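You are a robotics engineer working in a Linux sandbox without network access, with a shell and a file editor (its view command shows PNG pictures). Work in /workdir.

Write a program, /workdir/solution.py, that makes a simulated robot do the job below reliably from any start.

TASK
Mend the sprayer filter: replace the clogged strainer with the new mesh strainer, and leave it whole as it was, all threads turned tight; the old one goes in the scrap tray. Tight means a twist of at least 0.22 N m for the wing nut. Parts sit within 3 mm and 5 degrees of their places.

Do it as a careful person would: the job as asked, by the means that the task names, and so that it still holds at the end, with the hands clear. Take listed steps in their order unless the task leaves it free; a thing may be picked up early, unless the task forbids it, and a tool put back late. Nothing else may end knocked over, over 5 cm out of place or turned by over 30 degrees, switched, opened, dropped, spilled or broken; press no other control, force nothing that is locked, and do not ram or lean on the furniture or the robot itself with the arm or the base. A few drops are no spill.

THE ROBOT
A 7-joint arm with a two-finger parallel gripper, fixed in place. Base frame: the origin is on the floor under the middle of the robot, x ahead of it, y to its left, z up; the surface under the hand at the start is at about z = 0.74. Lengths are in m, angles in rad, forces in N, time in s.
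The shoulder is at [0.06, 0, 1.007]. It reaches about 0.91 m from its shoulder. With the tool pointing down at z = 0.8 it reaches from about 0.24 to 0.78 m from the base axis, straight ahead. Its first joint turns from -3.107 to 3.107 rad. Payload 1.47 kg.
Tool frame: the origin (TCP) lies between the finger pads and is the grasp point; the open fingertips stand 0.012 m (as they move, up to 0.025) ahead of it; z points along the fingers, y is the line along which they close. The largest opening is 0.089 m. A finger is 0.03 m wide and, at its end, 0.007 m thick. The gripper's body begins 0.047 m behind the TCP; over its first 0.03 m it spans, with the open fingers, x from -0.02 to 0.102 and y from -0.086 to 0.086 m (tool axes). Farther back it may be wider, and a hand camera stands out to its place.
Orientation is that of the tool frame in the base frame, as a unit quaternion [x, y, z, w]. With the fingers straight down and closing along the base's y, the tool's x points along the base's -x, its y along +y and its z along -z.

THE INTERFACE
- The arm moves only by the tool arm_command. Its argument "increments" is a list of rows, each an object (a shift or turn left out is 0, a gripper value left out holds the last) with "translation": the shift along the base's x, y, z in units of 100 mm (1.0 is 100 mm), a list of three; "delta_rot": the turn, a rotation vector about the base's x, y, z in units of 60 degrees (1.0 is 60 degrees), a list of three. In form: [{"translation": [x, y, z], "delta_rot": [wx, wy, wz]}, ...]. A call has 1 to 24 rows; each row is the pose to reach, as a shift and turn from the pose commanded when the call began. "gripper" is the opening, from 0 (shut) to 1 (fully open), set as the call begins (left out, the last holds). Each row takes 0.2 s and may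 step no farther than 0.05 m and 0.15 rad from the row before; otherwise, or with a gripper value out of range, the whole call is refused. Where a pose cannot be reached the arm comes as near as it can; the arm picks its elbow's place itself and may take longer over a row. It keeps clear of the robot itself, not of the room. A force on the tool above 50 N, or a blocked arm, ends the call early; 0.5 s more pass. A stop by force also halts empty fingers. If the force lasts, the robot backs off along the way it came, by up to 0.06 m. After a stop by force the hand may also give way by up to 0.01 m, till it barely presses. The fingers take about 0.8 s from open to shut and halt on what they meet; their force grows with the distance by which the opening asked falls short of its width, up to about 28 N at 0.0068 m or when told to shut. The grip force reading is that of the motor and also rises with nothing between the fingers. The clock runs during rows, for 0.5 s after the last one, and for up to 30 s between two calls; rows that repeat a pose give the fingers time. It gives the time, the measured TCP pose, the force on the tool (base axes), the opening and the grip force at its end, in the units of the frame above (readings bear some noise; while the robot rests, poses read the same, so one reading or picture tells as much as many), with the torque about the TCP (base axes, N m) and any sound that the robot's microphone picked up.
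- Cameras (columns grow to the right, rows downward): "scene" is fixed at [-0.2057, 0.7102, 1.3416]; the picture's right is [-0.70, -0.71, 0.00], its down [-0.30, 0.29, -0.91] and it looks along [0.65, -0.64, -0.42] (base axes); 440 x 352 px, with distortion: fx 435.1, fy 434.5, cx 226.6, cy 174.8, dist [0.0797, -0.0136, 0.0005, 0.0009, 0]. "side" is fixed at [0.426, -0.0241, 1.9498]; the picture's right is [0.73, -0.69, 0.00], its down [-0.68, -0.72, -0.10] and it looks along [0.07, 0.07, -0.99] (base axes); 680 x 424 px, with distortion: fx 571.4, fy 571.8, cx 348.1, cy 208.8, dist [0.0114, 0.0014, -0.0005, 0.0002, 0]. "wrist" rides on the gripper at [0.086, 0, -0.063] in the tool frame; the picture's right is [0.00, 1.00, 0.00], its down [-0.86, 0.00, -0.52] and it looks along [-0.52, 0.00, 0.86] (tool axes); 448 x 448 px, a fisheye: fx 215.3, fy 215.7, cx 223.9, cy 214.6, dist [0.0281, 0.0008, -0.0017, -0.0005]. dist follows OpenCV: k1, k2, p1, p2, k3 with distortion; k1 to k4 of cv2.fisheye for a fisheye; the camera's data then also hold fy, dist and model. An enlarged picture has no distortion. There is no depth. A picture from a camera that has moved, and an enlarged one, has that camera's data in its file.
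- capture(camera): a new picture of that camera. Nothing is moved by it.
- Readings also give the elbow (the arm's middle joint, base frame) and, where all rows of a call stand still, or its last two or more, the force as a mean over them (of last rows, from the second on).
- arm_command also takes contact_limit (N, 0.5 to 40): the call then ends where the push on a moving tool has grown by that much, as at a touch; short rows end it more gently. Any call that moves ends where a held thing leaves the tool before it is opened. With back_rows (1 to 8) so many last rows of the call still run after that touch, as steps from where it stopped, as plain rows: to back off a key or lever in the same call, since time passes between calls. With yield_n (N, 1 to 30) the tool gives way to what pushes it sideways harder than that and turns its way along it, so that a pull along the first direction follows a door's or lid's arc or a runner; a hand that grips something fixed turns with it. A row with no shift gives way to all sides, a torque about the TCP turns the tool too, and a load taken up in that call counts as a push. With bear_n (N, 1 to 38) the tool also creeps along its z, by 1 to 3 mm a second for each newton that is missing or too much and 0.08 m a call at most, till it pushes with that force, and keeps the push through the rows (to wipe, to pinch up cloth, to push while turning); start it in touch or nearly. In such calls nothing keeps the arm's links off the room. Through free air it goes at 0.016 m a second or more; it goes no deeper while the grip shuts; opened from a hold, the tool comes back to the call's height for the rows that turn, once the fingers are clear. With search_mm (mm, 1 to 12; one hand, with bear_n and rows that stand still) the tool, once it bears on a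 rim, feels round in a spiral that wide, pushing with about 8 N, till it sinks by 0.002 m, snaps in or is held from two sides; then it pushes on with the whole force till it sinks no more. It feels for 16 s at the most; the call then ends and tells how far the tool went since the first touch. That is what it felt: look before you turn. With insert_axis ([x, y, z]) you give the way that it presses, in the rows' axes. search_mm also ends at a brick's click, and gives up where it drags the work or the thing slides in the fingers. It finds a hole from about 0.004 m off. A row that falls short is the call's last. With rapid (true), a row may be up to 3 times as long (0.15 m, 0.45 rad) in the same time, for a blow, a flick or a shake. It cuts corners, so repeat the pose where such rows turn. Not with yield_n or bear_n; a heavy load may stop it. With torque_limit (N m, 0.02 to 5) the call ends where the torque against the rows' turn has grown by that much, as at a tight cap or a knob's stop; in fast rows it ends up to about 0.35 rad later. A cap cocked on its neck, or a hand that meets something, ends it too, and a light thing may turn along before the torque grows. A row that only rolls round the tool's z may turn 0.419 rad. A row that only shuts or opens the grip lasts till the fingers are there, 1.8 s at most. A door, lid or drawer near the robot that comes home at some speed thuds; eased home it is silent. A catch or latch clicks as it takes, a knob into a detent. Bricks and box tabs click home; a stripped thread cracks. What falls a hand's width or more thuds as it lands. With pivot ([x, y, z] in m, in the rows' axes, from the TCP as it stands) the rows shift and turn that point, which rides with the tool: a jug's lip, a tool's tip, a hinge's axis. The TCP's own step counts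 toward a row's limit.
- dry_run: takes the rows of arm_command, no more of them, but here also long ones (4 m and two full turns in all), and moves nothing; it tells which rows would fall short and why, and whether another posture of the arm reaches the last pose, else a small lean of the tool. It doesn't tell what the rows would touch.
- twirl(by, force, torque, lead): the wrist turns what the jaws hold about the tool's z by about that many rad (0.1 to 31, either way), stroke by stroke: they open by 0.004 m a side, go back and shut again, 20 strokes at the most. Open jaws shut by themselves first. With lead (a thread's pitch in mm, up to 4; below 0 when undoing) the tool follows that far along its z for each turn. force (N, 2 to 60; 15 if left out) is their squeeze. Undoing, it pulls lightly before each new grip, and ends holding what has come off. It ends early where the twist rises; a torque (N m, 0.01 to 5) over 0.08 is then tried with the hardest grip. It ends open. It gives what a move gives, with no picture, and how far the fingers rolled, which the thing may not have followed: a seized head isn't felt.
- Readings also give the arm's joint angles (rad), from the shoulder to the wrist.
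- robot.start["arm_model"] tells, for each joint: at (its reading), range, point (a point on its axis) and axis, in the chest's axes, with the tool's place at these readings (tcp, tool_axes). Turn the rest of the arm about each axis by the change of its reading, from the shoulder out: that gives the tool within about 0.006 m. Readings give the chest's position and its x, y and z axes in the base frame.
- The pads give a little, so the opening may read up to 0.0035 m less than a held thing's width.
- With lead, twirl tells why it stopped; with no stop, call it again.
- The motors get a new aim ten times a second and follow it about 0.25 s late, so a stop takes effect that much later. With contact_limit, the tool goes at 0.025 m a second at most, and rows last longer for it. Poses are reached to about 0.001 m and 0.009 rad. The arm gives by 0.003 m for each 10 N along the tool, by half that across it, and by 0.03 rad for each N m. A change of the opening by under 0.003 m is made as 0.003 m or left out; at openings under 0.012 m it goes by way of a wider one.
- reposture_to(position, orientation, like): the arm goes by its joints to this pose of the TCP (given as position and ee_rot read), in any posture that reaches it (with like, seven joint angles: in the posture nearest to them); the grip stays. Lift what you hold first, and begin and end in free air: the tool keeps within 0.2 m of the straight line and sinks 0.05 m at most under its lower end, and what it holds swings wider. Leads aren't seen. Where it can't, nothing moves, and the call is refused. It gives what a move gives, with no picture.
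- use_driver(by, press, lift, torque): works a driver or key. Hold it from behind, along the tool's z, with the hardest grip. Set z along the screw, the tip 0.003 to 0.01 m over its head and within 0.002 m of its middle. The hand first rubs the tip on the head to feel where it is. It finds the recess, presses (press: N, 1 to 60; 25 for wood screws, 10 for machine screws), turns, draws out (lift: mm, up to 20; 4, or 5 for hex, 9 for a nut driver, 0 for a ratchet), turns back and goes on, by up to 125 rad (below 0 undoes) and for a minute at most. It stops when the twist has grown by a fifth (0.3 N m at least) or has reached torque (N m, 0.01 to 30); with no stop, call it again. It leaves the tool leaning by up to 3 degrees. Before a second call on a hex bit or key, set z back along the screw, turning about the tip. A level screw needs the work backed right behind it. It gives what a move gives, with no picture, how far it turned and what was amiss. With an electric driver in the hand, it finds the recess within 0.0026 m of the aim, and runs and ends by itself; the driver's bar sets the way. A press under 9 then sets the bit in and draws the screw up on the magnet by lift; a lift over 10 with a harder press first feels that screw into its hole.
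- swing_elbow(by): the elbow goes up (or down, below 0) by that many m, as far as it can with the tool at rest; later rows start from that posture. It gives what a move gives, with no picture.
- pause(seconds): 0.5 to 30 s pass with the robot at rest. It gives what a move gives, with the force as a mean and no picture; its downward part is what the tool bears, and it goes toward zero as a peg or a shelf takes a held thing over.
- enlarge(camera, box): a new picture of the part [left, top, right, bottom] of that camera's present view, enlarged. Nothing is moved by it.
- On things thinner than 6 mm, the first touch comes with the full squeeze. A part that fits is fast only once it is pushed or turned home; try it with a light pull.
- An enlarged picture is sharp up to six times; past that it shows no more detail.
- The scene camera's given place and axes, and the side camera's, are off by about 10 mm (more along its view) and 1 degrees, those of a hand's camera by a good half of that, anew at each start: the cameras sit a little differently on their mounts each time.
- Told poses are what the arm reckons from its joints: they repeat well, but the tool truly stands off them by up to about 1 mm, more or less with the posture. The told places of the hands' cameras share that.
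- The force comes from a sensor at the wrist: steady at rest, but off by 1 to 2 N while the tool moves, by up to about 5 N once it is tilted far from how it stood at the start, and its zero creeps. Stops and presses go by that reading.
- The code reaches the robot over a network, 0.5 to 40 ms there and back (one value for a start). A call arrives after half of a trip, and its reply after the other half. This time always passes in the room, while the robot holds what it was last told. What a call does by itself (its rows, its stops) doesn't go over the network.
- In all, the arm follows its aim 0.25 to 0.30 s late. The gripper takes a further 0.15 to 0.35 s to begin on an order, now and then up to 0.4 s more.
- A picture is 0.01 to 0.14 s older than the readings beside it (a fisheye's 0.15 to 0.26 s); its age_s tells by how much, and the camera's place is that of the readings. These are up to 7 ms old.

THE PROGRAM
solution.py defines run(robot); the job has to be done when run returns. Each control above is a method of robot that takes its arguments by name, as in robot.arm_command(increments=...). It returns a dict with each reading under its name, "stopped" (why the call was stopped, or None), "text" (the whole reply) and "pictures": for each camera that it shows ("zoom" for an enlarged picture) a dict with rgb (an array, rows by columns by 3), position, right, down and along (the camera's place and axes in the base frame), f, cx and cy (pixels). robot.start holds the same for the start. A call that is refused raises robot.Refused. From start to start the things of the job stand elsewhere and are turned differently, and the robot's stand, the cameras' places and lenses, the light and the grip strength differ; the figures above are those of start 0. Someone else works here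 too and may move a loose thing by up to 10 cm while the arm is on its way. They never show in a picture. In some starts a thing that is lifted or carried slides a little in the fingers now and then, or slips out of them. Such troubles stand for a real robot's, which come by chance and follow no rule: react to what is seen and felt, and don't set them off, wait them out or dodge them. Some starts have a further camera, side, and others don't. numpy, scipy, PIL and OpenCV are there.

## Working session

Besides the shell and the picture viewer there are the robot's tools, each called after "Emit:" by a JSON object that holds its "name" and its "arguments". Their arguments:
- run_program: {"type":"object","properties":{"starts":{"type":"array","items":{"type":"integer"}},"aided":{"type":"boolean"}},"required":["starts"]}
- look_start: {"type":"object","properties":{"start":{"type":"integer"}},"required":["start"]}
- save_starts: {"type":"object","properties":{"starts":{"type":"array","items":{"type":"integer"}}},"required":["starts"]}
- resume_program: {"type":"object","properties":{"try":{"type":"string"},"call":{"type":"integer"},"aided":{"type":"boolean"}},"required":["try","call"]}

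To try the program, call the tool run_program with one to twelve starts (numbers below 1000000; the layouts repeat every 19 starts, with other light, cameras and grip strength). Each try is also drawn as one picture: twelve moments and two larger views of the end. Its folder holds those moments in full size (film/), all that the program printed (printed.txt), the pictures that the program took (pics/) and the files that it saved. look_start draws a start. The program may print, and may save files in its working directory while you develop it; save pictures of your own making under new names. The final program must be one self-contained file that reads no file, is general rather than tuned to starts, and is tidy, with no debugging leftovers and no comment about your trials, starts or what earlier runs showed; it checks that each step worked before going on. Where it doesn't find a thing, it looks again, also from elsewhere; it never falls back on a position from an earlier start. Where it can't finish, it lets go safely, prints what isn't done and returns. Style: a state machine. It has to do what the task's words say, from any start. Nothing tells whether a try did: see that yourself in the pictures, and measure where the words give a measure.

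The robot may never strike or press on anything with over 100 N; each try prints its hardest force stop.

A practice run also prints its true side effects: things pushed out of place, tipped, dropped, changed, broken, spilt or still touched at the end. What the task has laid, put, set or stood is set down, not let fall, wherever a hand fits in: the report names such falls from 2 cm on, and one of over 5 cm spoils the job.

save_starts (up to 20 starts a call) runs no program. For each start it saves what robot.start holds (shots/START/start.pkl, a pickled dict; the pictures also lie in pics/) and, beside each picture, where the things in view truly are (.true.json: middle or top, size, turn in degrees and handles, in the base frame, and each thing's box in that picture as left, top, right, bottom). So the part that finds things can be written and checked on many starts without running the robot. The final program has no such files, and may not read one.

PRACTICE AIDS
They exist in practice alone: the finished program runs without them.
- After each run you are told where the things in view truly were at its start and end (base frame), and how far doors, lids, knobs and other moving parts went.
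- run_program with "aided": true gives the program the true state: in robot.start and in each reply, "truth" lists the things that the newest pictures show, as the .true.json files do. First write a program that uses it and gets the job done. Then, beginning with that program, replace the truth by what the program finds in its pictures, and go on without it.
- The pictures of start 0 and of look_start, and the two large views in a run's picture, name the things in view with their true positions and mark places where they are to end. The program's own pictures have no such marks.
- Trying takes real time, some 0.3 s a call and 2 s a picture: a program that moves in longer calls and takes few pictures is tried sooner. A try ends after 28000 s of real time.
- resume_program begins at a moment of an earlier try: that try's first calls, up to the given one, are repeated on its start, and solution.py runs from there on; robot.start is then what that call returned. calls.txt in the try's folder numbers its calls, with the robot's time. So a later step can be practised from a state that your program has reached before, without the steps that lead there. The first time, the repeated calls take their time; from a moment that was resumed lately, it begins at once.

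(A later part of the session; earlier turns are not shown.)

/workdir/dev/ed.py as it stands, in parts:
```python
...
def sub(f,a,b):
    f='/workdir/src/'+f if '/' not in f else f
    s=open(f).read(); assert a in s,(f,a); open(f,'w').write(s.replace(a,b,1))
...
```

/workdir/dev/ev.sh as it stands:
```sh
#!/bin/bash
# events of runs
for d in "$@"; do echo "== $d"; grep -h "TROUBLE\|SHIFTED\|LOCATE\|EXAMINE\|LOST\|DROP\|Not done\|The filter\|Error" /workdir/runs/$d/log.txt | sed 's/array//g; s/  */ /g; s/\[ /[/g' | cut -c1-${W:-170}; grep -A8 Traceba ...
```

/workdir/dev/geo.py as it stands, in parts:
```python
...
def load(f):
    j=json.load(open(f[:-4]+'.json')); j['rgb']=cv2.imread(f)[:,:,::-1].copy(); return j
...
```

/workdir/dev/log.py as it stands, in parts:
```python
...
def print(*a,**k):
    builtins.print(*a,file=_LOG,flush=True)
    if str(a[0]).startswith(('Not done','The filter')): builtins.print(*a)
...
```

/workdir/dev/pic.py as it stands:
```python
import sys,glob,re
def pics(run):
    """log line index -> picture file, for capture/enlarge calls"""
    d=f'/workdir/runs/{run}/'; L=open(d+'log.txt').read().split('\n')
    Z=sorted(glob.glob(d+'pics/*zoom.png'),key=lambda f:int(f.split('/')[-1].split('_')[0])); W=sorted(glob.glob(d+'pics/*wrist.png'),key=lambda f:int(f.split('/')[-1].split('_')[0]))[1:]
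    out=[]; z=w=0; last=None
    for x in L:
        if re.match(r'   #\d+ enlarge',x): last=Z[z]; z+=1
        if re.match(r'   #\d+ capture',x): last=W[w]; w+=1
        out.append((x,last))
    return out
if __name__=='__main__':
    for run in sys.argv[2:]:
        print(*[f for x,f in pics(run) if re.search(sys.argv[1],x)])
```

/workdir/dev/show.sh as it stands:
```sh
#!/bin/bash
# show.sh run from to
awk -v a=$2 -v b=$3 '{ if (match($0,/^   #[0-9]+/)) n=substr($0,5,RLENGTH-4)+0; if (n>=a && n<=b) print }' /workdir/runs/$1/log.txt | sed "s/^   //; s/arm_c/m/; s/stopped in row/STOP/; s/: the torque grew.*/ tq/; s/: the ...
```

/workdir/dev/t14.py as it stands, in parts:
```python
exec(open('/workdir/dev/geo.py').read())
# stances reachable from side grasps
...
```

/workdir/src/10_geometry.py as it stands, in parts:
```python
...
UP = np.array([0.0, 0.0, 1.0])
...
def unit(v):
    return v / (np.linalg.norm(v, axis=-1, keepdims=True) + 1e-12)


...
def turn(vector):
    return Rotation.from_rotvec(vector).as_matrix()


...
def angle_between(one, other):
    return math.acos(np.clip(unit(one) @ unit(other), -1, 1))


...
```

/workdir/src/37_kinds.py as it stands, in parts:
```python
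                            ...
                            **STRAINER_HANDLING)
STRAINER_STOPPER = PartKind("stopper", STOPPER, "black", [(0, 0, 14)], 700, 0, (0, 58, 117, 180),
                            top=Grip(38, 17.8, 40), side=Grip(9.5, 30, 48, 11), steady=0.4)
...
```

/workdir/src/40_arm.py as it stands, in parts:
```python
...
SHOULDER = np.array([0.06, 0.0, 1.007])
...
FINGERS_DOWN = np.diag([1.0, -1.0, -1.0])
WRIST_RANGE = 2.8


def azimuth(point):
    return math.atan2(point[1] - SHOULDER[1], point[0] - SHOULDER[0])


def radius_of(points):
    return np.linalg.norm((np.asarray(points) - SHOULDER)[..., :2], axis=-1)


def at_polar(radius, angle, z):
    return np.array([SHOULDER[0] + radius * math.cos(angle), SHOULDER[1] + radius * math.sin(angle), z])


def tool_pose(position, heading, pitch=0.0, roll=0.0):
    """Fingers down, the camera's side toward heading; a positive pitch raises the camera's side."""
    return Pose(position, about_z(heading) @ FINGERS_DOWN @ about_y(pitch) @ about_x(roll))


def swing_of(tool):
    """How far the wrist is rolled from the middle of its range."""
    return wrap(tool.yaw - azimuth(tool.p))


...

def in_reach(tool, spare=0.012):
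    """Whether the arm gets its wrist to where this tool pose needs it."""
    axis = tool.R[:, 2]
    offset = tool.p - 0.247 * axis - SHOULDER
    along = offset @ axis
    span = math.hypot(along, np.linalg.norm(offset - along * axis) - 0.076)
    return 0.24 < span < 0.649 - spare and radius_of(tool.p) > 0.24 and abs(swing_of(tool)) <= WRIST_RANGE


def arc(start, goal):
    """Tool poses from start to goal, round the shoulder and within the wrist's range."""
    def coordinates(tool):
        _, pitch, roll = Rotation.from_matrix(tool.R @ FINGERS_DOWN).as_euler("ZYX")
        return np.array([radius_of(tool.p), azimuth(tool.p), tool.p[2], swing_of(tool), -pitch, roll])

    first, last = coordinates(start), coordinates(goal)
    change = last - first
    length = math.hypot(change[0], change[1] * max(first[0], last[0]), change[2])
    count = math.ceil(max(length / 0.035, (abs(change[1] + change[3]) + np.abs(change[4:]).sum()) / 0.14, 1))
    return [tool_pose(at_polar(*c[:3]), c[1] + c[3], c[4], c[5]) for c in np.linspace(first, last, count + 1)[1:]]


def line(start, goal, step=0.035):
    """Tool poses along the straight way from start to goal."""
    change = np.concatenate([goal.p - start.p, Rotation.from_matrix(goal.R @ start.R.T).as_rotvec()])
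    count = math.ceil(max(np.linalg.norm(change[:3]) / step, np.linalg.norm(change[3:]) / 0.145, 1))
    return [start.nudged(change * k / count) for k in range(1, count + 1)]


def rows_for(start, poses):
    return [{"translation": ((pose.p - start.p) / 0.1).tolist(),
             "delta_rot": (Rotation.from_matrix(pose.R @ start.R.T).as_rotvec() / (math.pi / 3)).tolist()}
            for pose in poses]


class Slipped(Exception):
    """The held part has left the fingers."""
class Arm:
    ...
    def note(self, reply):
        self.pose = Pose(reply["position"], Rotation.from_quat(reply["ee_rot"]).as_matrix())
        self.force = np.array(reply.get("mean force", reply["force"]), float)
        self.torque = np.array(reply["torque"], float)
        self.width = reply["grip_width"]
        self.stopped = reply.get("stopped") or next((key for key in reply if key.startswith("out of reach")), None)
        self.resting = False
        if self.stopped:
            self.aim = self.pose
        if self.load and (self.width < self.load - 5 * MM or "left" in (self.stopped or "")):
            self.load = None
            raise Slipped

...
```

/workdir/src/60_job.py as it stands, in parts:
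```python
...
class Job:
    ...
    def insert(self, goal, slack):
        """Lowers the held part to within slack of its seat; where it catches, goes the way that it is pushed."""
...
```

```bash
cd /workdir && grep -m2 "out of reach" runs/025_start4/log.txt | cut -c1-600; python3 -c "
import pickle
d=pickle.load(open('shots/4/start.pkl','rb'))
m=d['arm_model']; print(m)
" ; dev/show.sh 025_start4 296 446 150 | grep -v "^ *HOLD" | head -120
```

```text
   #587 t1025 arm_c13 (341.3 359.4 892.8 y180.0 t144.1) F [ 0.6 -0.5  0.1] Tz -0.04 w48.3 {'gripper': 0.541}  [('out of reach, approached as far as the arm can', 'row 11 (row 11: joint 6 at its end (1 is at the shoulder); short by 0.006 m and 0.105 rad)')]
   #588 t1027 arm_c5 (338.9 358.4 908.3 y-179.8 t144.3) F [ 0.4 -0.9  0.3] Tz -0.08 w48.3   [('out of reach, approached as far as the arm can', 'row 3 (row 3: joint 5, 6 at its end (1 is at the shoulder); short by 0.009 m and 0.0 rad)')]
{'at': [1.16064, -0.54629, -0.46845, 1.73014, -0.25063, 1.89962, -2.46912], 'range': [[-3.05433, 3.05433], [-2.02458, 2.05949], [-3.05433, 3.05433], [-0.05236, 3.15905], [-3.05433, 3.05433], [-1.65806, 3.10669], [-3.05433, 3.05433]], 'point': [[0.06, 0.0, 0.0], [0.06, 0.0, 0.0], [-0.0007, -0.1396, 0.2504], [0.037, -0.1123, 0.2747], [0.284, 0.0591, 0.4561], [0.284, 0.0591, 0.4561], [0.3436, 0.1062, 0.3591]], 'axis': [[0.0, 0.0, 1.0], [-0.9171, 0.3987, 0.0], [-0.2071, -0.4764, 0.8545], [-0.6645, 0.7095, 0.2345], [0.7418, 0.5882, 0.3222], [-0.6213, 0.7836, -0.0002], [-0.0005, -0.0007, -1.0]], 'slides': [False, False, False, False, False, False, False], 'tcp': [0.3435, 0.1061, 0.2093], 'tool_axes': [[-1.0, 0.0022, 0.0005], [0.0022, 1.0, -0.0007], [-0.0005, -0.0007, -1.0]]}
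 SIGHT mesh strainer loose (444.2 -68.8 753.8 y-177.9 t90.0) d(tool) [-0.1 -1. 0.4] q 0.68 0.69 
 GRASP mesh strainer (437.6 -53.8 766.6 y92.1 t0.0) room 18
#298 t501 m1 (437.3 -53.5 812.5 y92.1 t0.0) F [ 0.4 -0.4 0.2] Tz 0.0 w46.0 
#299 t504 m12 (437.1 -54.3 766.3 y92.1 t0.0) F [ 0.5 -0.6 0.5] Tz 0.01 w46.0 {cl: 5} 
#300 t506 m1 (437.2 -54.2 766.4 y92.1 t0.0) F [ 0.5 -0.6 0.5] Tz 0.01 w26.9 {g: 0.0} 
#301 t507 m3 (436.7 -54.2 786.3 y92.3 t0.0) F [ 0.1 -0.9 0. ] Tz 0.0 w26.9 
STATE PARK mesh strainer #303
#304 t510 m1 (437.3 -54.5 818.3 y92.1 t0.0) F [ 0.2 -0.7 0.4] Tz 0.0 w26.9 
 DROP mesh strainer (437.8 -69.2 805.8 y-177.9 t90.0) #304
#305 t511 m1 (437.2 -54.4 818.2 y92.1 t0.0) F [ 0.2 -0.4 0.4] Tz 0.0 w38.9 {g: 0.438} 
#306 t512 m1 (437.1 -54.6 847.7 y92.1 t0.2) F [ 0.6 -0.4 0.3] Tz 0.0 w38.9 
#307 t514 m1 (437.1 -54.5 847.8 y92.1 t0.2) F [ 0.5 -0.4 0.2] Tz 0.0 w0.0 {g: 0.0} 
 TROUBLE PARK Slipped mesh strainer #307
STATE RECOVER mesh strainer #307
#308 t514 m1 (437.1 -54.5 847.8 y92.1 t0.2) F [ 0.5 -0.4 0.2] Tz 0.0 w0.0 {g: 0.0} 
STATE SEEK mesh strainer #308
#309 t518 m15 (435.8 -31.4 1049.8 y115.5 t0.3) F [ 0.2 -0.4 0.3] Tz 0.0 w0.0 
#311 capture
#312 t524 m20 (436.2 -31.1 1049.7 y-4.7 t0.3) F [ 0.4 -0.4 0.2] Tz 0.0 w0.0 
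#314 capture
#315 t529 m19 (436.1 -31.7 1049.3 y-124.9 t0.3) F [ 0.6 -0.5 0.5] Tz 0.0 w0.0 
#317 capture
 LOCATE mesh strainer lost (399.4 -71.6 753.6 y-179.9 t90.0) mid [399.3 -33.6 753.6] q 0.78 sup 0.78 TRUE [(array([399., -33., 754.]), 0.0, 90)] 1s
#318 t533 m6 (398.9 -33.8 1049.9 y-126.0 t0.2) F [-0.1 -0.6 0.3] Tz 0.0 w0.0 
#321 t538 m19 (398.8 -33.6 1049.6 y-5.6 t0.1) F [ 0.1 -0.7 0.2] Tz 0.0 w0.0 
#324 t544 m19 (398.8 -33.5 1049.8 y114.7 t0.1) F [ 0.2 -0.7 0.3] Tz 0.01 w0.0 
 EXAMINE mesh strainer (398.9 -71.7 753.2 y180.0 t89.8) mid [399. -33.7 753.3] q 0.62 sup 0.62 TRUE [(array([399., -33., 754.]), 0.0, 90)] 1s
STATE PICK mesh strainer #326
 GRASP mesh strainer (399.0 -33.7 766.6 y89.9 t0.0) room 24
#327 t550 m15 (398.4 -34.1 880.2 y89.8 t0.3) F [ 0.1 -0.4 0.4] Tz 0.01 w46.0 {g: 0.518} 
#328 t554 m2 (398.5 -33.5 812.2 y89.8 t0.1) F [ 0. -0.7 0.7] Tz 0.0 w46.0 {cl: 8, g: 0.518} 
 SIGHT mesh strainer loose (399.1 -72.1 753.8 y180.0 t90.0) d(tool) [-0.5 0.2 0.4] q 0.74 0.75 
 GRASP mesh strainer (399.1 -34.1 766.6 y90.0 t0.0) room 24
#331 t556 m1 (399.4 -33.7 812.6 y89.8 t0.1) F [ 0.3 -0.6 0.3] Tz 0.0 w46.0 
#332 t558 m12 (398.7 -34.4 766.1 y89.8 t0.3) F [ 0.3 -0.8 0.4] Tz 0.0 w46.0 {cl: 5} 
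#333 t560 m1 (398.6 -34.4 766.2 y89.8 t0.3) F [ 0.3 -0.7 0.5] Tz 0.0 w27.6 {g: 0.0} 
#334 t562 m3 (398.3 -34.5 786.3 y89.8 t0.3) F [ 0.1 -0.6 0.1] Tz 0.0 w27.6 
STATE PARK mesh strainer #336
#337 t565 m3 (398.9 -34.1 876.5 y89.8 t0.1) F [ 0.4 -0.6 0.2] Tz 0.0 w27.6 
 DROP mesh strainer (398.8 -71.8 864.2 y179.8 t90.1) #337
#338 t566 m1 (399.0 -34.1 876.5 y89.8 t0.1) F [ 0.2 -0.8 0.3] Tz 0.01 w39.6 {g: 0.446} [(heard, thud)]
#339 t567 m1 (398.9 -34.7 906.9 y89.8 t0.2) F [ 0.3 -0.5 0.3] Tz 0.0 w39.6 
#340 t568 m1 (398.9 -34.7 906.9 y89.8 t0.2) F [ 0.4 -0.5 0.3] Tz 0.0 w0.0 {g: 0.0} 
 TROUBLE PARK Slipped mesh strainer #340
STATE RECOVER mesh strainer #340
#341 t569 m1 (398.9 -34.7 906.9 y89.8 t0.2) F [ 0.5 -0.5 0.3] Tz 0.0 w0.0 {g: 0.0} 
STATE SEEK mesh strainer #341
#342 t572 m13 (398.4 -34.6 1050.1 y114.4 t0.2) F [ 0.2 -0.8 0.3] Tz 0.0 w0.0 
#344 capture
#345 t578 m19 (398.4 -34.6 1049.7 y-5.7 t0.3) F [-0.1 -0.6 0.4] Tz 0.0 w0.0 
#347 capture
#348 t583 m20 (398.4 -34.9 1049.6 y-125.9 t0.3) F [ 0.2 -0.7 0.3] Tz 0.0 w0.0 
#350 capture
 LOCATE mesh strainer lost (381.6 19.5 753.3 y1.5 t90.0) mid [382.6 -18.5 753.3] q 0.80 sup 0.80 TRUE [(array([383., -19., 754.]), -179.0, 90)] 1s
#351 t586 m5 (382.3 -18.9 1049.8 y-123.9 t0.3) F [ 0.2 -0.5 0.8] Tz 0.01 w0.0 
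#354 t592 m19 (382.6 -18.0 1049.6 y-3.4 t0.3) F [ 0.5 -0.3 0.2] Tz 0.0 w0.0 
#357 t597 m19 (382.3 -18.2 1049.2 y117.0 t0.3) F [ 0.3 -0.6 0.4] Tz 0.0 w0.0 
 EXAMINE mesh strainer (383.9 -56.8 754.2 y-178.9 t90.7) mid [383.1 -18.8 753.8] q 0.64 sup 0.64 TRUE [(array([383., -19., 754.]), -179.0, 90)] 1s
STATE PICK mesh strainer #359
 GRASP mesh strainer (383.4 -30.2 766.6 y-88.9 t0.0) room 24
#360 t605 m21 (382.9 -27.3 1049.4 y-33.6 t0.3) F [ 0.2 -0.5 0.4] Tz 0.0 w45.3 {g: 0.518} 
#361 t608 m13 (382.7 -30.3 880.6 y-88.8 t0.3) F [-0.2 -0.4 0.2] Tz 0.0 w45.3 {g: 0.518} 
#362 t611 m2 (382.5 -30.4 812.4 y-88.8 t0.1) F [ 0.1 -0.6 0.3] Tz 0.0 w45.3 {cl: 8, g: 0.518} 
 SIGHT mesh strainer loose (384.2 -56.5 753.8 y-178.8 t90.0) d(tool) [-0.3 -0.3 0.4] q 0.72 0.72 
 GRASP mesh strainer (383.6 -29.9 766.6 y-88.8 t0.0) room 24
#365 t613 m1 (383.2 -29.7 812.7 y-88.8 t0.2) F [ 0.2 -0.1 0. ] Tz 0.01 w45.3 
#366 t616 m12 (383.3 -29.9 766.8 y-88.8 t0.2) F [ 0.3 -0.6 0.6] Tz 0.01 w45.3 {cl: 5} 
#367 t618 m1 (383.1 -29.9 766.7 y-88.8 t0.2) F [ 0.2 -0.6 0.6] Tz 0.01 w26.9 {g: 0.0} 
#368 t619 m3 (382.9 -30.1 787.0 y-88.8 t0.2) F [ 0.2 -0.6 0.7] Tz 0.0 w26.9 
STATE PARK mesh strainer #370
#371 t626 m21 (406.1 327.0 967.1 y3.4 t0.4) F [ 0.2 -0.3 0.1] Tz 0.0 w26.9 
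#372 t628 m7 (341.3 437.2 904.7 y29.8 t0.2) F [ 0. -0.2 0.2] Tz 0.0 w26.9 
#373 t632 m3 (341.3 437.1 811.8 y29.8 t0.1) F [-0.1 -0.7 0.6] Tz 0.01 w26.9 {cl: 8} 
#376 t635 m8 (342.0 436.8 773.2 y29.7 t0.2) F [ 0.5 -0.5 0.6] Tz 0.0 w26.9 {cl: 4} 
#377 t638 m15 (341.4 436.9 766.5 y29.8 t0.1) F [ 0.2 -0.5 0.8] Tz 0.0 w26.9 {cl: 2.5} STOP 7 touch
#378 t639 m1 (341.3 436.9 766.4 y29.8 t0.1) F [ 0.2 -0.7 0.3] Tz 0.0 w40.7 {g: 0.461} 
#379 t640 m4 (342.2 436.7 813.3 y29.8 t0.2) F [ 0.3 -0.6 0.4] Tz 0.0 w40.7 
STATE PICK mesh strainer #379
 GRASP mesh strainer (309.6 418.7 769.3 y29.8 t130.2) room 24
#380 t643 m12 (273.6 397.9 892.5 y30.4 t130.4) F [ 0.4 -0.6 0.4] Tz 0.07 w46.0 {g: 0.518} 
#381 t647 m3 (274.3 398.5 803.6 y30.3 t130.5) F [ 0.5 -0.7 0.7] Tz 0.09 w46.0 {cl: 8, g: 0.518} 
 SIGHT mesh strainer loose (364.6 450.8 753.8 y-59.9 t90.0) d(tool) [-0.5 -0.5 0.9] q 0.66 0.74 
 GRASP mesh strainer (309.8 419.1 769.3 y30.1 t130.2) room 24
#384 t649 m1 (274.3 398.3 803.6 y30.2 t130.6) F [ 0.6 -0.6 0.5] Tz 0.09 w46.0 
#385 t652 m14 (310.2 419.0 768.7 y30.2 t130.6) F [ 0.5 -0.7 0.5] Tz 0.09 w46.0 {cl: 5} 
#386 t654 m1 (310.2 418.9 768.6 y30.2 t130.6) F [ 0.5 -0.6 0.5] Tz 0.09 w26.9 {g: 0.0} 
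#387 t656 m3 (310.2 419.2 788.8 y30.2 t130.6) F [ 0.4 -0.5 0.4] Tz 0.06 w26.9 
STATE PARK mesh strainer #389
#390 t663 m21 (627.6 238.5 928.0 y80.6 t26.1) F [ 0.4 -0.5 0.6] Tz -0.02 w26.9 
#391 t664 m4 (674.8 176.9 927.7 y90.4 t139.7) F [-0.1 -1. 0.5] Tz 0.01 w26.9 
#392 t668 m3 (674.9 176.2 846.9 y90.4 t139.5) F [ 0.3 -0.8 0.4] Tz -0.01 w26.9 {cl: 8} 
#395 t672 m8 (674.7 176.1 808.7 y90.2 t139.6) F [ 0.4 -0.4 0.3] Tz -0.03 w26.9 {cl: 4} 
#396 t674 m15 (674.6 176.1 802.3 y90.2 t139.6) F [ 0.3 -0.6 1. ] Tz 0.0 w26.9 {cl: 2.5} STOP 7 touch
#397 t675 m1 (674.6 176.1 802.3 y90.2 t139.6) F [ 0.2 -0.6 0.7] Tz -0.01 w41.2 {g: 0.461} 
#398 t676 m5 (674.8 212.0 843.2 y90.4 t139.8) F [ 0.8 -0.8 0.7] Tz -0.06 w41.2 
STATE PICK mesh strainer #398
#399 t681 m17 (674.9 160.4 888.7 y46.1 t0.4) F [ 0.2 -0.8 0.3] Tz 0.01 w50.4 {g: 0.563} 
#400 t683 m1 (674.2 161.2 861.3 y46.1 t0.4) F [ 0.3 -0.6 0.7] Tz 0.0 w50.4 {cl: 8, g: 0.563} 
 SIGHT mesh strainer loose (674.9 159.2 739.8 y0.9 t0.0) d(tool) [-0.8 1.7 0.6] q 0.79 0.84 
#403 t686 m1 (674.2 159.8 860.4 y46.1 t0.4) F [ 0.5 -0.4 0.5] Tz 0.01 w50.4 
#404 t688 m10 (675.3 159.5 823.5 y46.1 t0.4) F [ 0.2 -0.9 0.5] Tz 0.01 w50.4 {cl: 5} 
#405 t690 m1 (675.3 159.4 823.5 y46.1 t0.4) F [ 0.1 -0.9 0.5] Tz 0.01 w28.1 {g: 0.0} 
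#406 t691 m3 (674.6 159.3 843.8 y46.1 t0.4) F [ 0.5 -1. 0.2] Tz 0.01 w28.1 
STATE FIT mesh strainer #408
#409 t697 m21 (505.3 127.5 1025.0 y-65.9 t0.3) F [ 0.3 -0.1 0.1] Tz 0.01 w28.1 
#410 t699 m5 (470.2 119.0 1025.4 y-89.8 t0.3) F [ 0.4 -0.3 0.3] Tz 0.01 w28.1 
#413 t701 m1 (470.3 118.9 1013.5 y-89.8 t0.3) F [ 0. -0.5 -0.1] Tz 0.01 w28.1 
#414 t705 m18 (470.3 118.8 928.1 y-89.8 t0.3) F [ 0.4 -0.5 0.3] Tz 0.01 w28.1 {cl: 5} 
#416 t711 m21 (470.0 118.7 886.8 y-89.8 t0.3) F [ 0.1 -0.5 0.3] Tz 0.01 w28.1 {cl: 3} 
#417 t713 m7 (470.4 118.9 877.6 y-89.8 t0.3) F [ 0.2 -0.4 0.5] Tz 0.01 w28.1 {cl: 3} STOP 7 touch
#418 t714 m1 (470.5 118.9 877.6 y-89.8 t0.3) F [ 0.3 -0.4 0.3] Tz 0.01 w42.1 {g: 0.474} 
#419 t716 m4 (469.9 118.9 914.9 y-89.8 t0.3) F [ 0.5 -0.5 0.6] Tz 0.0 w42.1 
#420 t717 m1 (470.0 118.9 914.8 y-89.8 t0.3) F [ 0.5 -0.5 0.6] Tz 0.0 w0.0 {g: 0.0} 
#421 t718 m3 (470.4 119.5 902.4 y-89.8 t0.3) F [ 0. -0.5 0.7] Tz 0.01 w0.0 {cl: 4} 
#422 t720 m9 (470.3 119.5 893.9 y-89.8 t0.3) F [ 0.5 -0.8 1.6] Tz 0.01 w0.0 {cl: 3} STOP 7 touch
 TOUCH -0.1
#423 t721 m1 (469.3 119.1 923.6 y-89.8 t0.2) F [ 0.4 -0.3 0.4] Tz 0.01 w0.0 
STATE PICK stopper #423
 GRASP stopper (572.7 193.7 766.6 y53.5 t0.0) room 0
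#424 t726 m21 (572.8 193.7 965.4 y53.3 t0.3) F [ 0.1 -0.7 0.8] Tz 0.0 w48.1 {g: 0.541} 
```

```bash
cd /workdir && dev/show.sh 025_start4 423 541 150 | grep -v "capture" | grep -v "^#4[5-8]" | head -100; python3 dev/pic.py "EXAMINE stopper|SHIFTED" 025_start4
```

```text
#423 t721 m1 (469.3 119.1 923.6 y-89.8 t0.2) F [ 0.4 -0.3 0.4] Tz 0.01 w0.0 
STATE PICK stopper #423
 GRASP stopper (572.7 193.7 766.6 y53.5 t0.0) room 0
#424 t726 m21 (572.8 193.7 965.4 y53.3 t0.3) F [ 0.1 -0.7 0.8] Tz 0.0 w48.1 {g: 0.541} 
#425 t727 m3 (572.1 193.5 904.9 y53.2 t0.3) F [ 0.4 -0.4 0.6] Tz 0.0 w48.1 {g: 0.541} 
#426 t731 m3 (572.1 193.4 813.7 y53.2 t0.3) F [ 0.3 -0.7 0. ] Tz 0.01 w48.1 {cl: 8, g: 0.541} 
 SIGHT stopper loose (577.6 200.2 746.8 y-31.3 t51.7) d(tool) [0.6 0. 0.1] q 0.67 0.67 
 GRASP stopper (573.2 194.1 766.4 y54.1 t0.0) room 6
#429 t733 m1 (572.3 194.4 813.9 y53.9 t0.4) F [ 0.1 -0.8 0.4] Tz 0.01 w48.1 
#430 t736 m12 (573.0 193.9 766.6 y53.9 t0.4) F [ 0.2 -0.1 0.4] Tz 0.01 w48.1 {cl: 5} 
#431 t737 m1 (573.1 194.0 766.7 y53.9 t0.4) F [ 0.1 -0.2 0.5] Tz 0.01 w29.7 {g: 0.0} 
#432 t739 m3 (572.5 193.5 786.7 y53.9 t0.4) F [ 0.6 -0.9 0.1] Tz 0.01 w29.7 
 HOLD stopper d [-0.5 -0.1 0.3] rot [ 0.1 -0.7 0. ] q 0.69
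STATE PARK stopper #434
#435 t744 m16 (350.1 449.9 891.8 y29.9 t6.2) F [ 0.4 -0.3 0.5] Tz 0.01 w29.7 
#436 t748 m3 (350.3 449.4 811.8 y29.9 t6.2) F [ 0.3 -0.2 0.5] Tz 0.01 w29.7 {cl: 8} 
 HOLD stopper d [-0.6 -0.1 0.4] rot [ 0.1 -0.6 -0. ] q 0.70
#439 t752 m8 (350.6 449.6 772.7 y29.9 t6.2) F [ 0.4 -0.5 0.3] Tz 0.02 w29.7 {cl: 4} 
#440 t753 m15 (350.4 449.7 767.7 y29.9 t6.2) F [ 0.5 -0.4 1.3] Tz 0.02 w29.7 {cl: 2.5} STOP 7 touch
#441 t755 m1 (350.4 449.7 767.6 y29.9 t6.2) F [ 0.5 -0.4 0.9] Tz 0.02 w43.2 {g: 0.492} 
#442 t756 m4 (345.8 446.2 813.0 y29.9 t6.2) F [ 0.1 -0.6 0.2] Tz 0.01 w43.2 
STATE PICK stopper #442
 GRASP stopper (344.0 446.0 769.7 y30.1 t130.2) room 24
#443 t759 m11 (314.7 428.5 892.0 y30.0 t130.2) F [ 0.2 -0.6 0.7] Tz 0.06 w48.3 {g: 0.541} 
#444 t763 m3 (315.0 429.1 797.9 y30.0 t130.2) F [ 0.1 -0.3 0.6] Tz 0.04 w48.3 {cl: 8, g: 0.541} 
 SIGHT stopper loose (358.9 454.7 748.2 y-56.1 t58.0) d(tool) [-0.1 -1. -0.1] q 0.09 0.11 LOST
 TROUBLE PICK Surprise stopper #446
STATE SEEK stopper #446
#447 t769 m21 (337.7 442.5 1050.2 y-32.3 t16.8) F [ 0.3 -0.6 0.5] Tz 0.02 w48.3 
#448 t771 m8 (349.9 449.0 1049.5 y-63.5 t0.0) F [ 0.1 -0.3 0.6] Tz 0.0 w48.3 
 LOCATE stopper lost (356.0 456.5 747.8 y-71.4 t58.0) mid [345.9 453.1 754.4] q 0.72 sup 0.77 TRUE [(array([346., 453., 755.]), 174.0, 51)] 1s
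 EXAMINE stopper (354.9 455.8 746.8 y-82.4 t51.4) mid [345.6 452.8 754.6] q 0.66 sup 0.66 TRUE [(array([346., 453., 755.]), 174.0, 51)] 1s
STATE PICK stopper #465
 GRASP stopper (339.1 450.7 769.1 y17.7 t130.2) room 24
 SIGHT stopper loose (355.5 455.5 746.8 y-83.2 t51.4) d(tool) [0.3 0.4 0.4] q 0.76 0.76 
 GRASP stopper (339.6 450.7 769.1 y16.9 t130.2) room 24
 HOLD stopper d [-0.7 -0.1 0.4] rot [ 0.1 -0.7 0. ] q 0.69
STATE PARK stopper #476
 HOLD stopper d [-0.8 -0.1 0.4] rot [ 0.1 -0.7 0. ] q 0.67
STATE PICK stopper #485
 SIGHT stopper loose (387.7 -55.1 739.8 y43.8 t0.0) d(tool) [ 0.8 1.1 -0.6] q 0.72 0.73 
#490 t847 m8 (387.2 -54.8 778.1 y44.0 t0.4) F [ 0.5 -0.7 0.7] Tz 0.0 w40.5 {cl: 5} 
#491 t848 m1 (387.2 -54.8 778.1 y44.0 t0.4) F [ 0.5 -0.7 0.7] Tz 0.0 w17.7 {g: 0.0} 
#492 t849 m3 (388.0 -55.3 797.6 y44.0 t0.4) F [ 0. -0.9 0.6] Tz 0.0 w17.7 
 HOLD stopper d [-0.1 0. -0.8] rot [-0. -1.3 0. ] q 0.63
STATE FIT stopper #494
#495 t852 m5 (387.1 -54.9 950.6 y43.9 t0.1) F [ 0.5 -0.4 0.2] Tz 0.0 w17.7 
 DROP stopper (387.2 -54.8 912.3 y43.9 t0.1) #495
#496 t854 m1 (387.2 -55.0 950.5 y43.9 t0.2) F [ 0.4 -0.4 0.3] Tz -0.01 w29.2 {g: 0.334} [(heard, thud)]
#497 t854 m1 (387.2 -54.6 981.0 y43.9 t0.1) F [ 0.3 -0.5 0.3] Tz 0.0 w29.2 
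#498 t856 m1 (387.3 -54.6 979.8 y43.9 t0.1) F [ 0.3 -0.8 0.4] Tz 0.0 w0.0 {g: 0.0} 
 TROUBLE FIT Slipped stopper #498
STATE RECOVER stopper #498
#499 t856 m1 (387.3 -54.6 979.8 y43.9 t0.1) F [ 0.3 -0.8 0.5] Tz 0.0 w0.0 {g: 0.0} 
STATE SEEK stopper #499
#500 t860 m14 (387.4 -54.5 1049.9 y111.1 t0.1) F [ 0.1 -0.8 0.4] Tz 0.0 w0.0 
#503 t865 m19 (387.5 -54.3 1050.2 y-9.4 t0.3) F [ 0.1 -0.7 0.3] Tz 0.0 w0.0 
#506 t871 m19 (387.1 -54.8 1049.5 y-129.7 t0.2) F [ 0.3 -0.7 0.3] Tz 0.0 w0.0 
 LOCATE stopper lost (469.9 118.4 851.9 y-89.9 t10.1) mid [470. 120.6 864.2] q 0.55 sup 0.76 TRUE [(array([503., -10., 753.]), 2.0, 116)] 0s
#509 t875 m11 (470.1 120.4 1050.0 y-103.9 t0.3) F [ 0.5 -0.6 0.5] Tz 0.0 w0.0 
#512 t881 m20 (470.1 120.2 1050.0 y16.4 t0.3) F [ 0.4 -0.8 0.7] Tz 0.0 w0.0 
#515 t886 m20 (469.8 120.7 1049.8 y136.9 t0.3) F [ 0.4 -0.8 0.1] Tz 0.0 w0.0 
 EXAMINE stopper (468.0 128.8 853.7 y20.8 t46.4) mid [470.7 120.1 862.3] q 0.54 sup 0.54 TRUE [(array([503., -10., 753.]), 2.0, 116)] 1s
STATE PICK stopper #517
 GRASP stopper (470.1 122.2 873.9 y-72.8 t0.0) room 6
#518 t894 m21 (470.0 121.5 1049.5 y-10.9 t0.3) F [ 0.3 -1. 0.3] Tz 0.0 w47.6 {g: 0.541} 
#519 t897 m13 (469.9 121.6 921.1 y-72.8 t0.2) F [ 0.3 -1. 0.7] Tz 0.0 w47.6 {g: 0.541} 
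 SIGHT stopper loose (468.8 128.7 853.8 y21.0 t46.4) d(tool) [ 0.3 -0.7 -0.1] q 0.43 0.42 
 GRASP stopper (470.9 122.2 874.0 y-72.7 t0.0) room 6
#522 t899 m1 (470.5 122.7 921.7 y-72.8 t0.2) F [ 0.1 -0.8 0.4] Tz 0.0 w47.6 
#523 t902 m12 (471.1 122.1 873.5 y-72.8 t0.2) F [ 0.6 -0.7 0.5] Tz 0.0 w47.6 {cl: 5} 
#524 t904 m1 (470.8 121.9 873.9 y-72.8 t0.2) F [-0.6 -1.1 0.6] Tz -0.01 w27.1 {g: 0.0} 
#525 t906 m10 (470.9 122.2 969.7 y-72.8 t0.3) F [ 0.2 -0.6 0.2] Tz 0.0 w27.1 
 HOLD stopper d [ 1.1 -0.3 2.5] rot [ -0.1 -13.7 0. ] q 0.40
 SHIFTED stopper #527
STATE PARK stopper #527
#528 t911 m21 (452.1 209.8 969.6 y-5.3 t0.4) F [ 0.4 -0.1 0.2] Tz 0.0 w0.0 STOP 11: the held thing left the tool; the commanded pose is now the measur
 TROUBLE PARK Slipped stopper #528
STATE RECOVER stopper #528
#529 t912 m1 (452.2 209.6 969.7 y-5.4 t0.3) F [ 0.3 -0.6 0.4] Tz 0.0 w0.0 {g: 0.0} 
STATE SEEK stopper #529
#530 t916 m17 (457.1 209.2 1049.4 y-92.7 t0.2) F [ 0.1 -0.8 0.3] Tz 0.0 w0.0 [(heard, thud, thud)]
#533 t921 m19 (456.5 209.2 1049.7 y27.7 t0.1) F [ 0. -0.4 0.7] Tz 0.0 w0.0 
#536 t926 m19 (456.9 209.4 1049.7 y148.0 t0.1) F [ 0.1 -0.6 0.6] Tz 0.0 w0.0 
 LOCATE stopper lost (509.0 -0.1 758.3 y-31.8 t117.0) mid [503.1 -9.5 752.7] q 0.74 sup 0.79 TRUE [(array([503., -10., 753.]), 2.0, 116)] 2s
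#539 t932 m11 (503.1 -10.1 1049.8 y118.9 t0.2) F [ 0.1 -0.8 0.5] Tz 0.0 w0.0 
/workdir/runs/025_start4/pics/313_zoom.png /workdir/runs/025_start4/pics/516_zoom.png /workdir/runs/025_start4/pics/570_zoom.png /workdir/runs/025_start4/pics/580_zoom.png /workdir/runs/025_start4/pics/601_zoom.png
```

```bash
cd /workdir && W=190 dev/ev.sh 025_start12 | awk '!/TROUBLE SEEK Surprise/ || ++n<3' | head -50;  W=190 dev/ev.sh 025_start14 | head -40
```

```text
== 025_start12
 DROP wing nut (378.2 410.2 948.2 y128.9 t0.4) #109
 TROUBLE PARK Slipped wing nut #112
 LOCATE wing nut lost (323.5 300.7 748.5 y-20.8 t90.0) mid [319. 288.8 748.5] q 0.86 sup 0.86 TRUE [(([320., 289., 749.]), -18.0, 90), (([423., 383., 919.]), -45.0, 0)] 3s
 EXAMINE wing nut (323.2 301.4 749.3 y-17.9 t90.1) mid [319.3 289.3 749.3] q 0.70 sup 0.70 TRUE [(([320., 289., 749.]), -18.0, 90), (([423., 383., 919.]), -45.0, 0)] 1s
 DROP wing nut (430.4 224.8 945.1 y58.8 t0.1) #199
 TROUBLE PARK Slipped wing nut #202
 LOCATE wing nut lost (406.9 239.9 752.9 y-124.0 t117.0) mid [397.5 246.2 747.1] q 0.86 sup 0.86 TRUE [(([320., 289., 749.]), -18.0, 90), (([398., 246., 748.]), -122.0, 118)] 1s
 EXAMINE wing nut (407.0 240.6 755.0 y-122.3 t119.8) mid [397.7 246.5 748.7] q 0.80 sup 0.80 TRUE [(([320., 289., 749.]), -18.0, 90), (([398., 246., 748.]), -122.0, 118)] 1s
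 DROP stopper (382.3 437.7 942.0 y-60.9 t0.0) #264
 TROUBLE PARK Slipped stopper #267
 LOCATE stopper lost (399.4 820.9 758.2 y-3.9 t117.0) mid [398.6 809.8 752.5] q 0.79 sup 0.89 TRUE [(([399., 808., 753.]), -82.0, 116)] 5s
 EXAMINE stopper (399.4 821.3 756.5 y-1.9 t115.8) mid [399.1 810. 751.1] q 0.82 sup 0.82 TRUE [(([399., 808., 753.]), -82.0, 116)] 1s
 DROP mesh strainer (658.4 174.8 822.9 y0.0 t0.2) #318
 TROUBLE FIT Slipped mesh strainer #321
 LOCATE mesh strainer lost (712.1 31.8 753.4 y-73.7 t90.0) mid [675.6 21.1 753.4] q 0.75 sup 0.75 TRUE [(([677., 14., 754.]), -71.0, 90)] 1s
 EXAMINE mesh strainer (713.1 26.8 753.8 y-71.5 t91.1) mid [677.1 14.7 753.1] q 0.71 sup 0.71 TRUE [(([677., 14., 754.]), -71.0, 90)] 1s
 TROUBLE PICK Surprise stopper #402
 TROUBLE SEEK Surprise stopper #404
 TROUBLE SEEK Surprise stopper #406
 TROUBLE SEEK Stuck things keep turning up out of place stopper #442
Not done, because things keep turning up out of place: the stopper is not in its place; the housing is not in its place; the clamp bar is not in its place; the wing nut is not in its place; 
== 025_start14
 DROP wing nut (651.2 147.5 945.4 y-6.8 t0.1) #112
 TROUBLE PARK Slipped wing nut #115
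 LOCATE wing nut lost (650.3 147.2 739.5 y160.4 t0.0) mid [650.3 147.2 752.2] q 0.74 sup 0.86 TRUE [(([651., 148., 753.]), 160.0, 0), (([520., 22., 919.]), -90.0, 0)] 1s
 EXAMINE wing nut (650.2 147.4 740.9 y159.5 t1.0) mid [650.4 147.3 753.6] q 0.82 sup 0.82 TRUE [(([651., 148., 753.]), 160.0, 0), (([520., 22., 919.]), -90.0, 0)] 1s
 DROP clamp bar (383.8 158.0 942.4 y-142.6 t0.1) #231
 TROUBLE PARK Slipped clamp bar #234
 LOCATE clamp bar lost (403.0 78.2 739.6 y78.4 t0.0) mid [403. 78.2 745.6] q 0.89 sup 0.89 TRUE [(([403., 78., 746.]), -101.0, 0)] 1s
 EXAMINE clamp bar (402.3 78.1 741.0 y78.6 t1.0) mid [402.4 78. 747. ] q 0.88 sup 0.88 TRUE [(([403., 78., 746.]), -101.0, 0)] 1s
 DROP housing (518.9 68.5 893.2 y-90.2 t0.2) #259
 TROUBLE PICK Slipped housing #262
 LOCATE housing lost (518.5 68.9 782.4 y-90.0 t0.1) mid [518.5 68.9 836.4] q 0.83 sup 0.83 TRUE [(([519., 70., 840.]), -90.0, 0)] 0s
 EXAMINE housing (518.5 69.1 784.0 y-0.0 t0.1) mid [518.6 69.2 838. ] q 0.64 sup 0.64 TRUE [(([519., 70., 840.]), -90.0, 0)] 1s
 DROP stopper (465.1 153.2 941.5 y-120.3 t0.5) #307
 TROUBLE PARK Slipped stopper #310
 LOCATE stopper lost (676.3 -207.0 790.1 y28.9 t58.0) mid [681.4 -216.3 796.7] q 0.52 sup 0.73 TRUE [(([29., 230., 60.]), -92.0, 52)] 9s
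 EXAMINE stopper (681.2 -217.6 792.4 y53.7 t66.9) mid [690.4 -224.5 797.3] q 0.35 sup 0.49 TRUE [] 1s
 LOCATE stopper lost (880.9 -30.1 790.1 y-50.9 t58.0) mid [872.7 -36.8 796.7] q 0.69 sup 0.80 TRUE [] 10s
 EXAMINE stopper (877.7 -40.4 790.0 y54.0 t61.1) mid [886.1 -47.3 796. ] q 0.16 sup 0.36 TRUE [] 1s
 LOCATE stopper lost (518.8 68.4 859.5 y-90.0 t2.7) mid [518.8 69. 872. ] q 0.41 sup 0.88 TRUE [] 39s
 EXAMINE stopper (518.2 70.4 874.5 y0.1 t6.2) mid [518.9 69.2 862.1] q 0.44 sup 0.44 TRUE [] 1s
 LOCATE stopper lost (693.1 -256.0 748.0 y65.5 t58.0) mid [702.7 -260.4 754.6] q 0.73 sup 0.73 TRUE [] 5s
 EXAMINE stopper (683.8 -246.0 749.0 y55.4 t63.6) mid [693.3 -252. 754.5] q 0.14 sup 0.37 TRUE [] 1s
 LOCATE stopper lost (684.0 -258.5 748.0 y27.5 t58.0) mid [688.9 -267.9 754.7] q 0.64 sup 0.71 TRUE [] 5s
 EXAMINE stopper (677.6 -251.7 753.9 y58.8 t66.8) mid [687.7 -257.1 758.9] q 0.12 sup 0.41 TRUE [] 1s
 LOCATE stopper lost (518.8 69.4 860.3 y-90.0 t1.0) mid [518.9 69.2 872.8] q 0.37 sup 0.87 TRUE [] 39s
 EXAMINE stopper (518.9 69.2 874.1 y0.1 t5.8) mid [518.6 70.5 861.7] q 0.44 sup 0.44 TRUE [] 1s
 TROUBLE PARK Slipped stopper #437
 LOCATE stopper lost (509.9 91.9 790.1 y12.9 t58.0) mid [512.2 81.6 796.8] q 0.69 sup 0.70 TRUE [(([29., 230., 60.]), -92.0, 52)] 6s
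 EXAMINE stopper (534.4 65.7 786.1 y-121.6 t60.4) mid [525.3 71.6 792.3] q 0.20 sup 0.36 TRUE [(([29., 230., 60.]), -92.0, 52)] 1s
 LOCATE stopper lost (436.5 -113.6 790.0 y34.8 t58.0) mid [442.6 -122.3 796.6] q 0.61 sup 0.65 TRUE [(([29., 230., 60.]), -92.0, 52)] 7s
 EXAMINE stopper (443.4 -138.4 802.3 y-130.6 t107.0) mid [434.3 -130.7 798.7] q 0.02 sup 0.07 TRUE [(([29., 230., 60.]), -92.0, 52)] 1s
 LOCATE stopper lost None TRUE [] 36s
 LOCATE stopper lost None TRUE [] 35s
 LOCATE stopper lost None TRUE [] 35s
 LOCATE stopper lost None TRUE [] 35s
 TROUBLE SEEK Stuck the stopper is nowhere to be seen stopper #503
Not done, because the stopper is nowhere to be seen: the clogged strainer is not in the tray; the mesh strainer is not in its place; the stopper is not in its place; the housing is not in it
```

```bash
cd /workdir && cat dev/ed.py dev/build.sh && cat > /tmp/p1.py <<'EOF'
import sys; sys.path.insert(0,'/workdir/dev')
from ed import *
A='/workdir/src/40_arm.py'; S='/workdir/src/55_scene.py'; J='/workdir/src/60_job.py'
s=open(A).read()
a=s.index('def in_reach'); b=s.index('def line(')
s=s[:a]+'''def in_reach(tool, spare=0.012):
    """Whether the arm gets to a tool pose with its elbow up, and its wrist neither flipped nor wound up."""
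    axis = tool.R[:, 2]
    forearm = flange = tool.p - 0.247 * axis - SHOULDER
    for _ in range(3):
        offset = unit(forearm - (forearm @ axis) * axis)
        wrist = flange - 0.076 * offset
        span = np.linalg.norm(wrist)
        if not 0.24 < span < UPPER_ARM + FOREARM - spare:
            return False
        bend = math.acos((span ** 2 + FOREARM ** 2 - UPPER_ARM ** 2) / (2 * span * FOREARM))
        forearm = turn(unit(np.cross(UP, wrist)) * (bend + 0.22)) @ wrist / span
    bent_down = np.cross(forearm, axis) @ unit(np.cross(UP, wrist))
    return bent_down > 0.05 and radius_of(tool.p) > 0.24 and angle_between(offset, tool.R[:, 0]) <= WRIST_RANGE


def arc(start, goal):
    """Tool poses from start to goal, round the shoulder and within the wrist's range. Long turns are made upright."""
    def coordinates(tool):
        _, pitch, roll = Rotation.from_matrix(tool.R @ FINGERS_DOWN).as_euler("ZYX")
        return np.array([radius_of(tool.p), azimuth(tool.p), tool.p[2], swing_of(tool), -pitch, roll])

    def leg(first, last):
        change = last - first
        length = math.hypot(change[0], change[1] * max(first[0], last[0]), change[2])
        count = math.ceil(max(length / 0.035, (abs(change[1] + change[3]) + np.abs(change[4:]).sum()) / 0.14, 1))
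        return [tool_pose(at_polar(*c[:3]), c[1] + c[3], c[4], c[5]) for c in np.linspace(first, last, count + 1)[1:]]

    ends = [coordinates(start), coordinates(goal)]
    far = abs(ends[1][3] - ends[0][3]) > 0.3
    upright = [end * [1, 1, 1, 1, 0, 0] for end in ends if far and np.abs(end[4:]).sum() > 0.25]
    stations = [ends[0], *upright, ends[1]]
    return [tool for first, last in zip(stations, stations[1:]) for tool in leg(first, last)]


'''+s[b:]
s=s.replace('WRIST_RANGE = 2.8\n','UPPER_ARM, FOREARM = 0.298, 0.351\nWRIST_RANGE = 2.8\n')
s=s.replace('''        self.width = reply["grip_width"]
''','''        self.width = reply["grip_width"]
        self.flipped = reply["joint angles"][5] < 0
''')
open(A,'w').write(s)
sub('/workdir/src/37_kinds.py','(0, 58, 117, 180)','(0, 51, 116, 180)')
EOF
python3 /tmp/p1.py; python3 -c "
import pickle
d=pickle.load(open('shots/4/start.pkl','rb')); print(d.keys())"; sed -n 1,30p dev/geo.py; cat dev/t14.py
```

```text
import re
def sub(f,a,b):
    f='/workdir/src/'+f if '/' not in f else f
    s=open(f).read(); assert a in s,(f,a); open(f,'w').write(s.replace(a,b,1))
def method(f,name,text,indent='    '):
    """replace a whole def"""
    f='/workdir/src/'+f
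    s=open(f).read()
    m=re.search(r'^%sdef %s\(.*\n(?:(?:%s    .*|)\n)*?(?=\n*(?:%s\S|\S|\Z))'%(indent,name,indent,indent),s,re.M); assert m,(f,name)
    open(f,'w').write(s[:m.start()]+(text.strip('\n')+'\n' if text.strip() else '')+s[m.end():])
#!/bin/bash
cd /workdir
python3 - "$@" <<'PY'
import sys,glob
files=sys.argv[1:] or sorted(glob.glob('src/*.py'))
parts=[open(f).read().strip('\n') for f in files]
open('solution.py','w').write(parts[0]+'\n\n'+'\n\n\n'.join(parts[1:])+'\n')
PY
python3 -c "import ast;ast.parse(open('/workdir/solution.py').read())" && wc -l solution.py
dict_keys(['stopped', 'text', 't', 'position', 'ee_rot', 'force', 'torque', 'grip_width', 'grip_force', 'joint angles', 'elbow', 'chest position', 'chest axes', 'pictures', 'arm_model'])
import json,glob,sys,pickle,time,os
for f in sorted(glob.glob('/workdir/src/*.py')): exec(compile(open(f).read(),f,'exec'))
np.set_printoptions(precision=4,suppress=True,linewidth=170)
def load(f):
    j=json.load(open(f[:-4]+'.json')); j['rgb']=cv2.imread(f)[:,:,::-1].copy(); return j
EYE=Pose([0.086,0,-0.063],np.array([[0,1,0],[-0.8572,0,-0.515],[-0.515,0,0.8572]]).T)
def wview(f,cal,w=0.089):
    j=load(f); v=View(j,Pose(j['position'],np.column_stack([j[k] for k in ('right','down','along')])),cal); v.tool=v.told@EYE.inverse(); v.covers=[(finger_shape(w),v.tool)]; return v
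def truth(s):
    s%=19
    th={}
    for c in ('side','scene','wrist'):
        for f in glob.glob(f'/workdir/shots/{s}/pics/000_{c}.true.json'):
            for t in json.load(open(f))['things']: th.setdefault(t['name'],{}).update(t)
    P=lambda t:Pose([*t.get('centre',t.get('top'))[:2],0.74],about_z(math.radians(t['yaw'])))
    out={k:P(t) for k,t in th.items()}
    t=th['mesh strainer']
    if t['centre'][2]<0.76:
        R=about_z(math.radians(t['yaw']))@about_y(math.pi/2); out['mesh strainer']=Pose(np.array(t['centre'])-R[:,2]*0.038,R)
    return out
def draw(view,items,scale=2,covers=()):
    im=cv2.resize(view.rgb[:,:,::-1].astype(np.uint8),None,fx=scale,fy=scale,interpolation=cv2.INTER_CUBIC)
    for shape,pose in items:
        pts,_=shape.outline(pose,view.camera.p,[*view.covers,*covers])
        for u,v in view.project(pose(pts)):
            if abs(u)<2000 and abs(v)<2000: cv2.circle(im,(int((u+0.5)*scale*16-8),int((v+0.5)*scale*16-8)),12,(255,0,255),-1,cv2.LINE_AA,4)
    return im
def sheet(ims,cols,out='/workdir/dev/a.png'):
    H=max(i.shape[0] for i in ims); W=max(i.shape[1] for i in ims)
    ims=[np.pad(i,((0,H-i.shape[0]),(0,W-i.shape[1]),(0,0))) for i in ims]
exec(open('/workdir/dev/geo.py').read())
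# stances reachable from side grasps
for k in (MESH_STRAINER,FILTER_HOUSING,STRAINER_STOPPER,WING_NUT,CLAMP_BAR):
    for tilt in k.tilts[1:]:
        p=Part(k,0,0,seated=False); p.pose=k.resting(about_z(-math.pi/2)@about_x(tilt),0.74).shifted([0.55,0,0])
        for pitch in (SLANT,0):
            if k is CLAMP_BAR and pitch: continue
            out=[]
            for t in p.side_grasps(pitch)[:2]:
                h=p.hold_in(t); s=stance_for(k,h,k.side.width)
                hand=hand_points(k.side.opening,pitch>0)
                out.append('low %.1f -> lean %.0f tilt %.0f gap %.1f'%((t(np.vstack([hand,hand_points(k.side.width)]))[:,2].min()-0.74)*1000,math.degrees(lean_of(Pose(R=s))),math.degrees(Pose(R=s@h.R).tilt),1000*((hand_points(k.side.width)@s[2]).min()-(h(k.shape.corners)@s[2]).min())))
            print(k.name,round(math.degrees(tilt)),pitch,out)
```

```bash
cd /workdir && cat > /tmp/t.py <<'EOF'
exec(open('/workdir/dev/geo.py').read())
for pitch,z in ((0,0.77),(0,1.05),(0.87,0.77),(0.87,0.89),(-0.7,0.8),(-0.7,0.93)):
    print('pitch',pitch,'z',z)
    for r in (0.3,0.4,0.5,0.6,0.7,0.8):
        print('  r',r,''.join('#' if in_reach(tool_pose(at_polar(r,0,z),math.radians(h),pitch)) else '.' for h in range(0,181,10)))
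EOF
python3 /tmp/t.py
```

```text
pitch 0 z 0.77
  r 0.3 ...................
  r 0.4 #################..
  r 0.5 #################..
  r 0.6 #################..
  r 0.7 #################..
  r 0.8 ...................
pitch 0 z 1.05
  r 0.3 #################..
  r 0.4 #################..
  r 0.5 #################..
  r 0.6 #################..
  r 0.7 ...................
  r 0.8 ...................
pitch 0.87 z 0.77
  r 0.3 ........###........
  r 0.4 ......########.....
  r 0.5 ......#########....
  r 0.6 ......######.......
  r 0.7 .....####..........
  r 0.8 ...##..............
pitch 0.87 z 0.89
  r 0.3 ........######.....
  r 0.4 .....##########....
  r 0.5 .....###########...
  r 0.6 ....########.......
  r 0.7 ....#####..........
  r 0.8 ..####.............
pitch -0.7 z 0.8
  r 0.3 ###########........
  r 0.4 ##############.....
  r 0.5 ##############.....
  r 0.6 ......#########....
  r 0.7 ..........######...
  r 0.8 ..............####.
pitch -0.7 z 0.93
  r 0.3 ############.......
  r 0.4 ###############....
  r 0.5 ################...
  r 0.6 .......##########..
  r 0.7 ..........########.
  r 0.8 ..............####.
```

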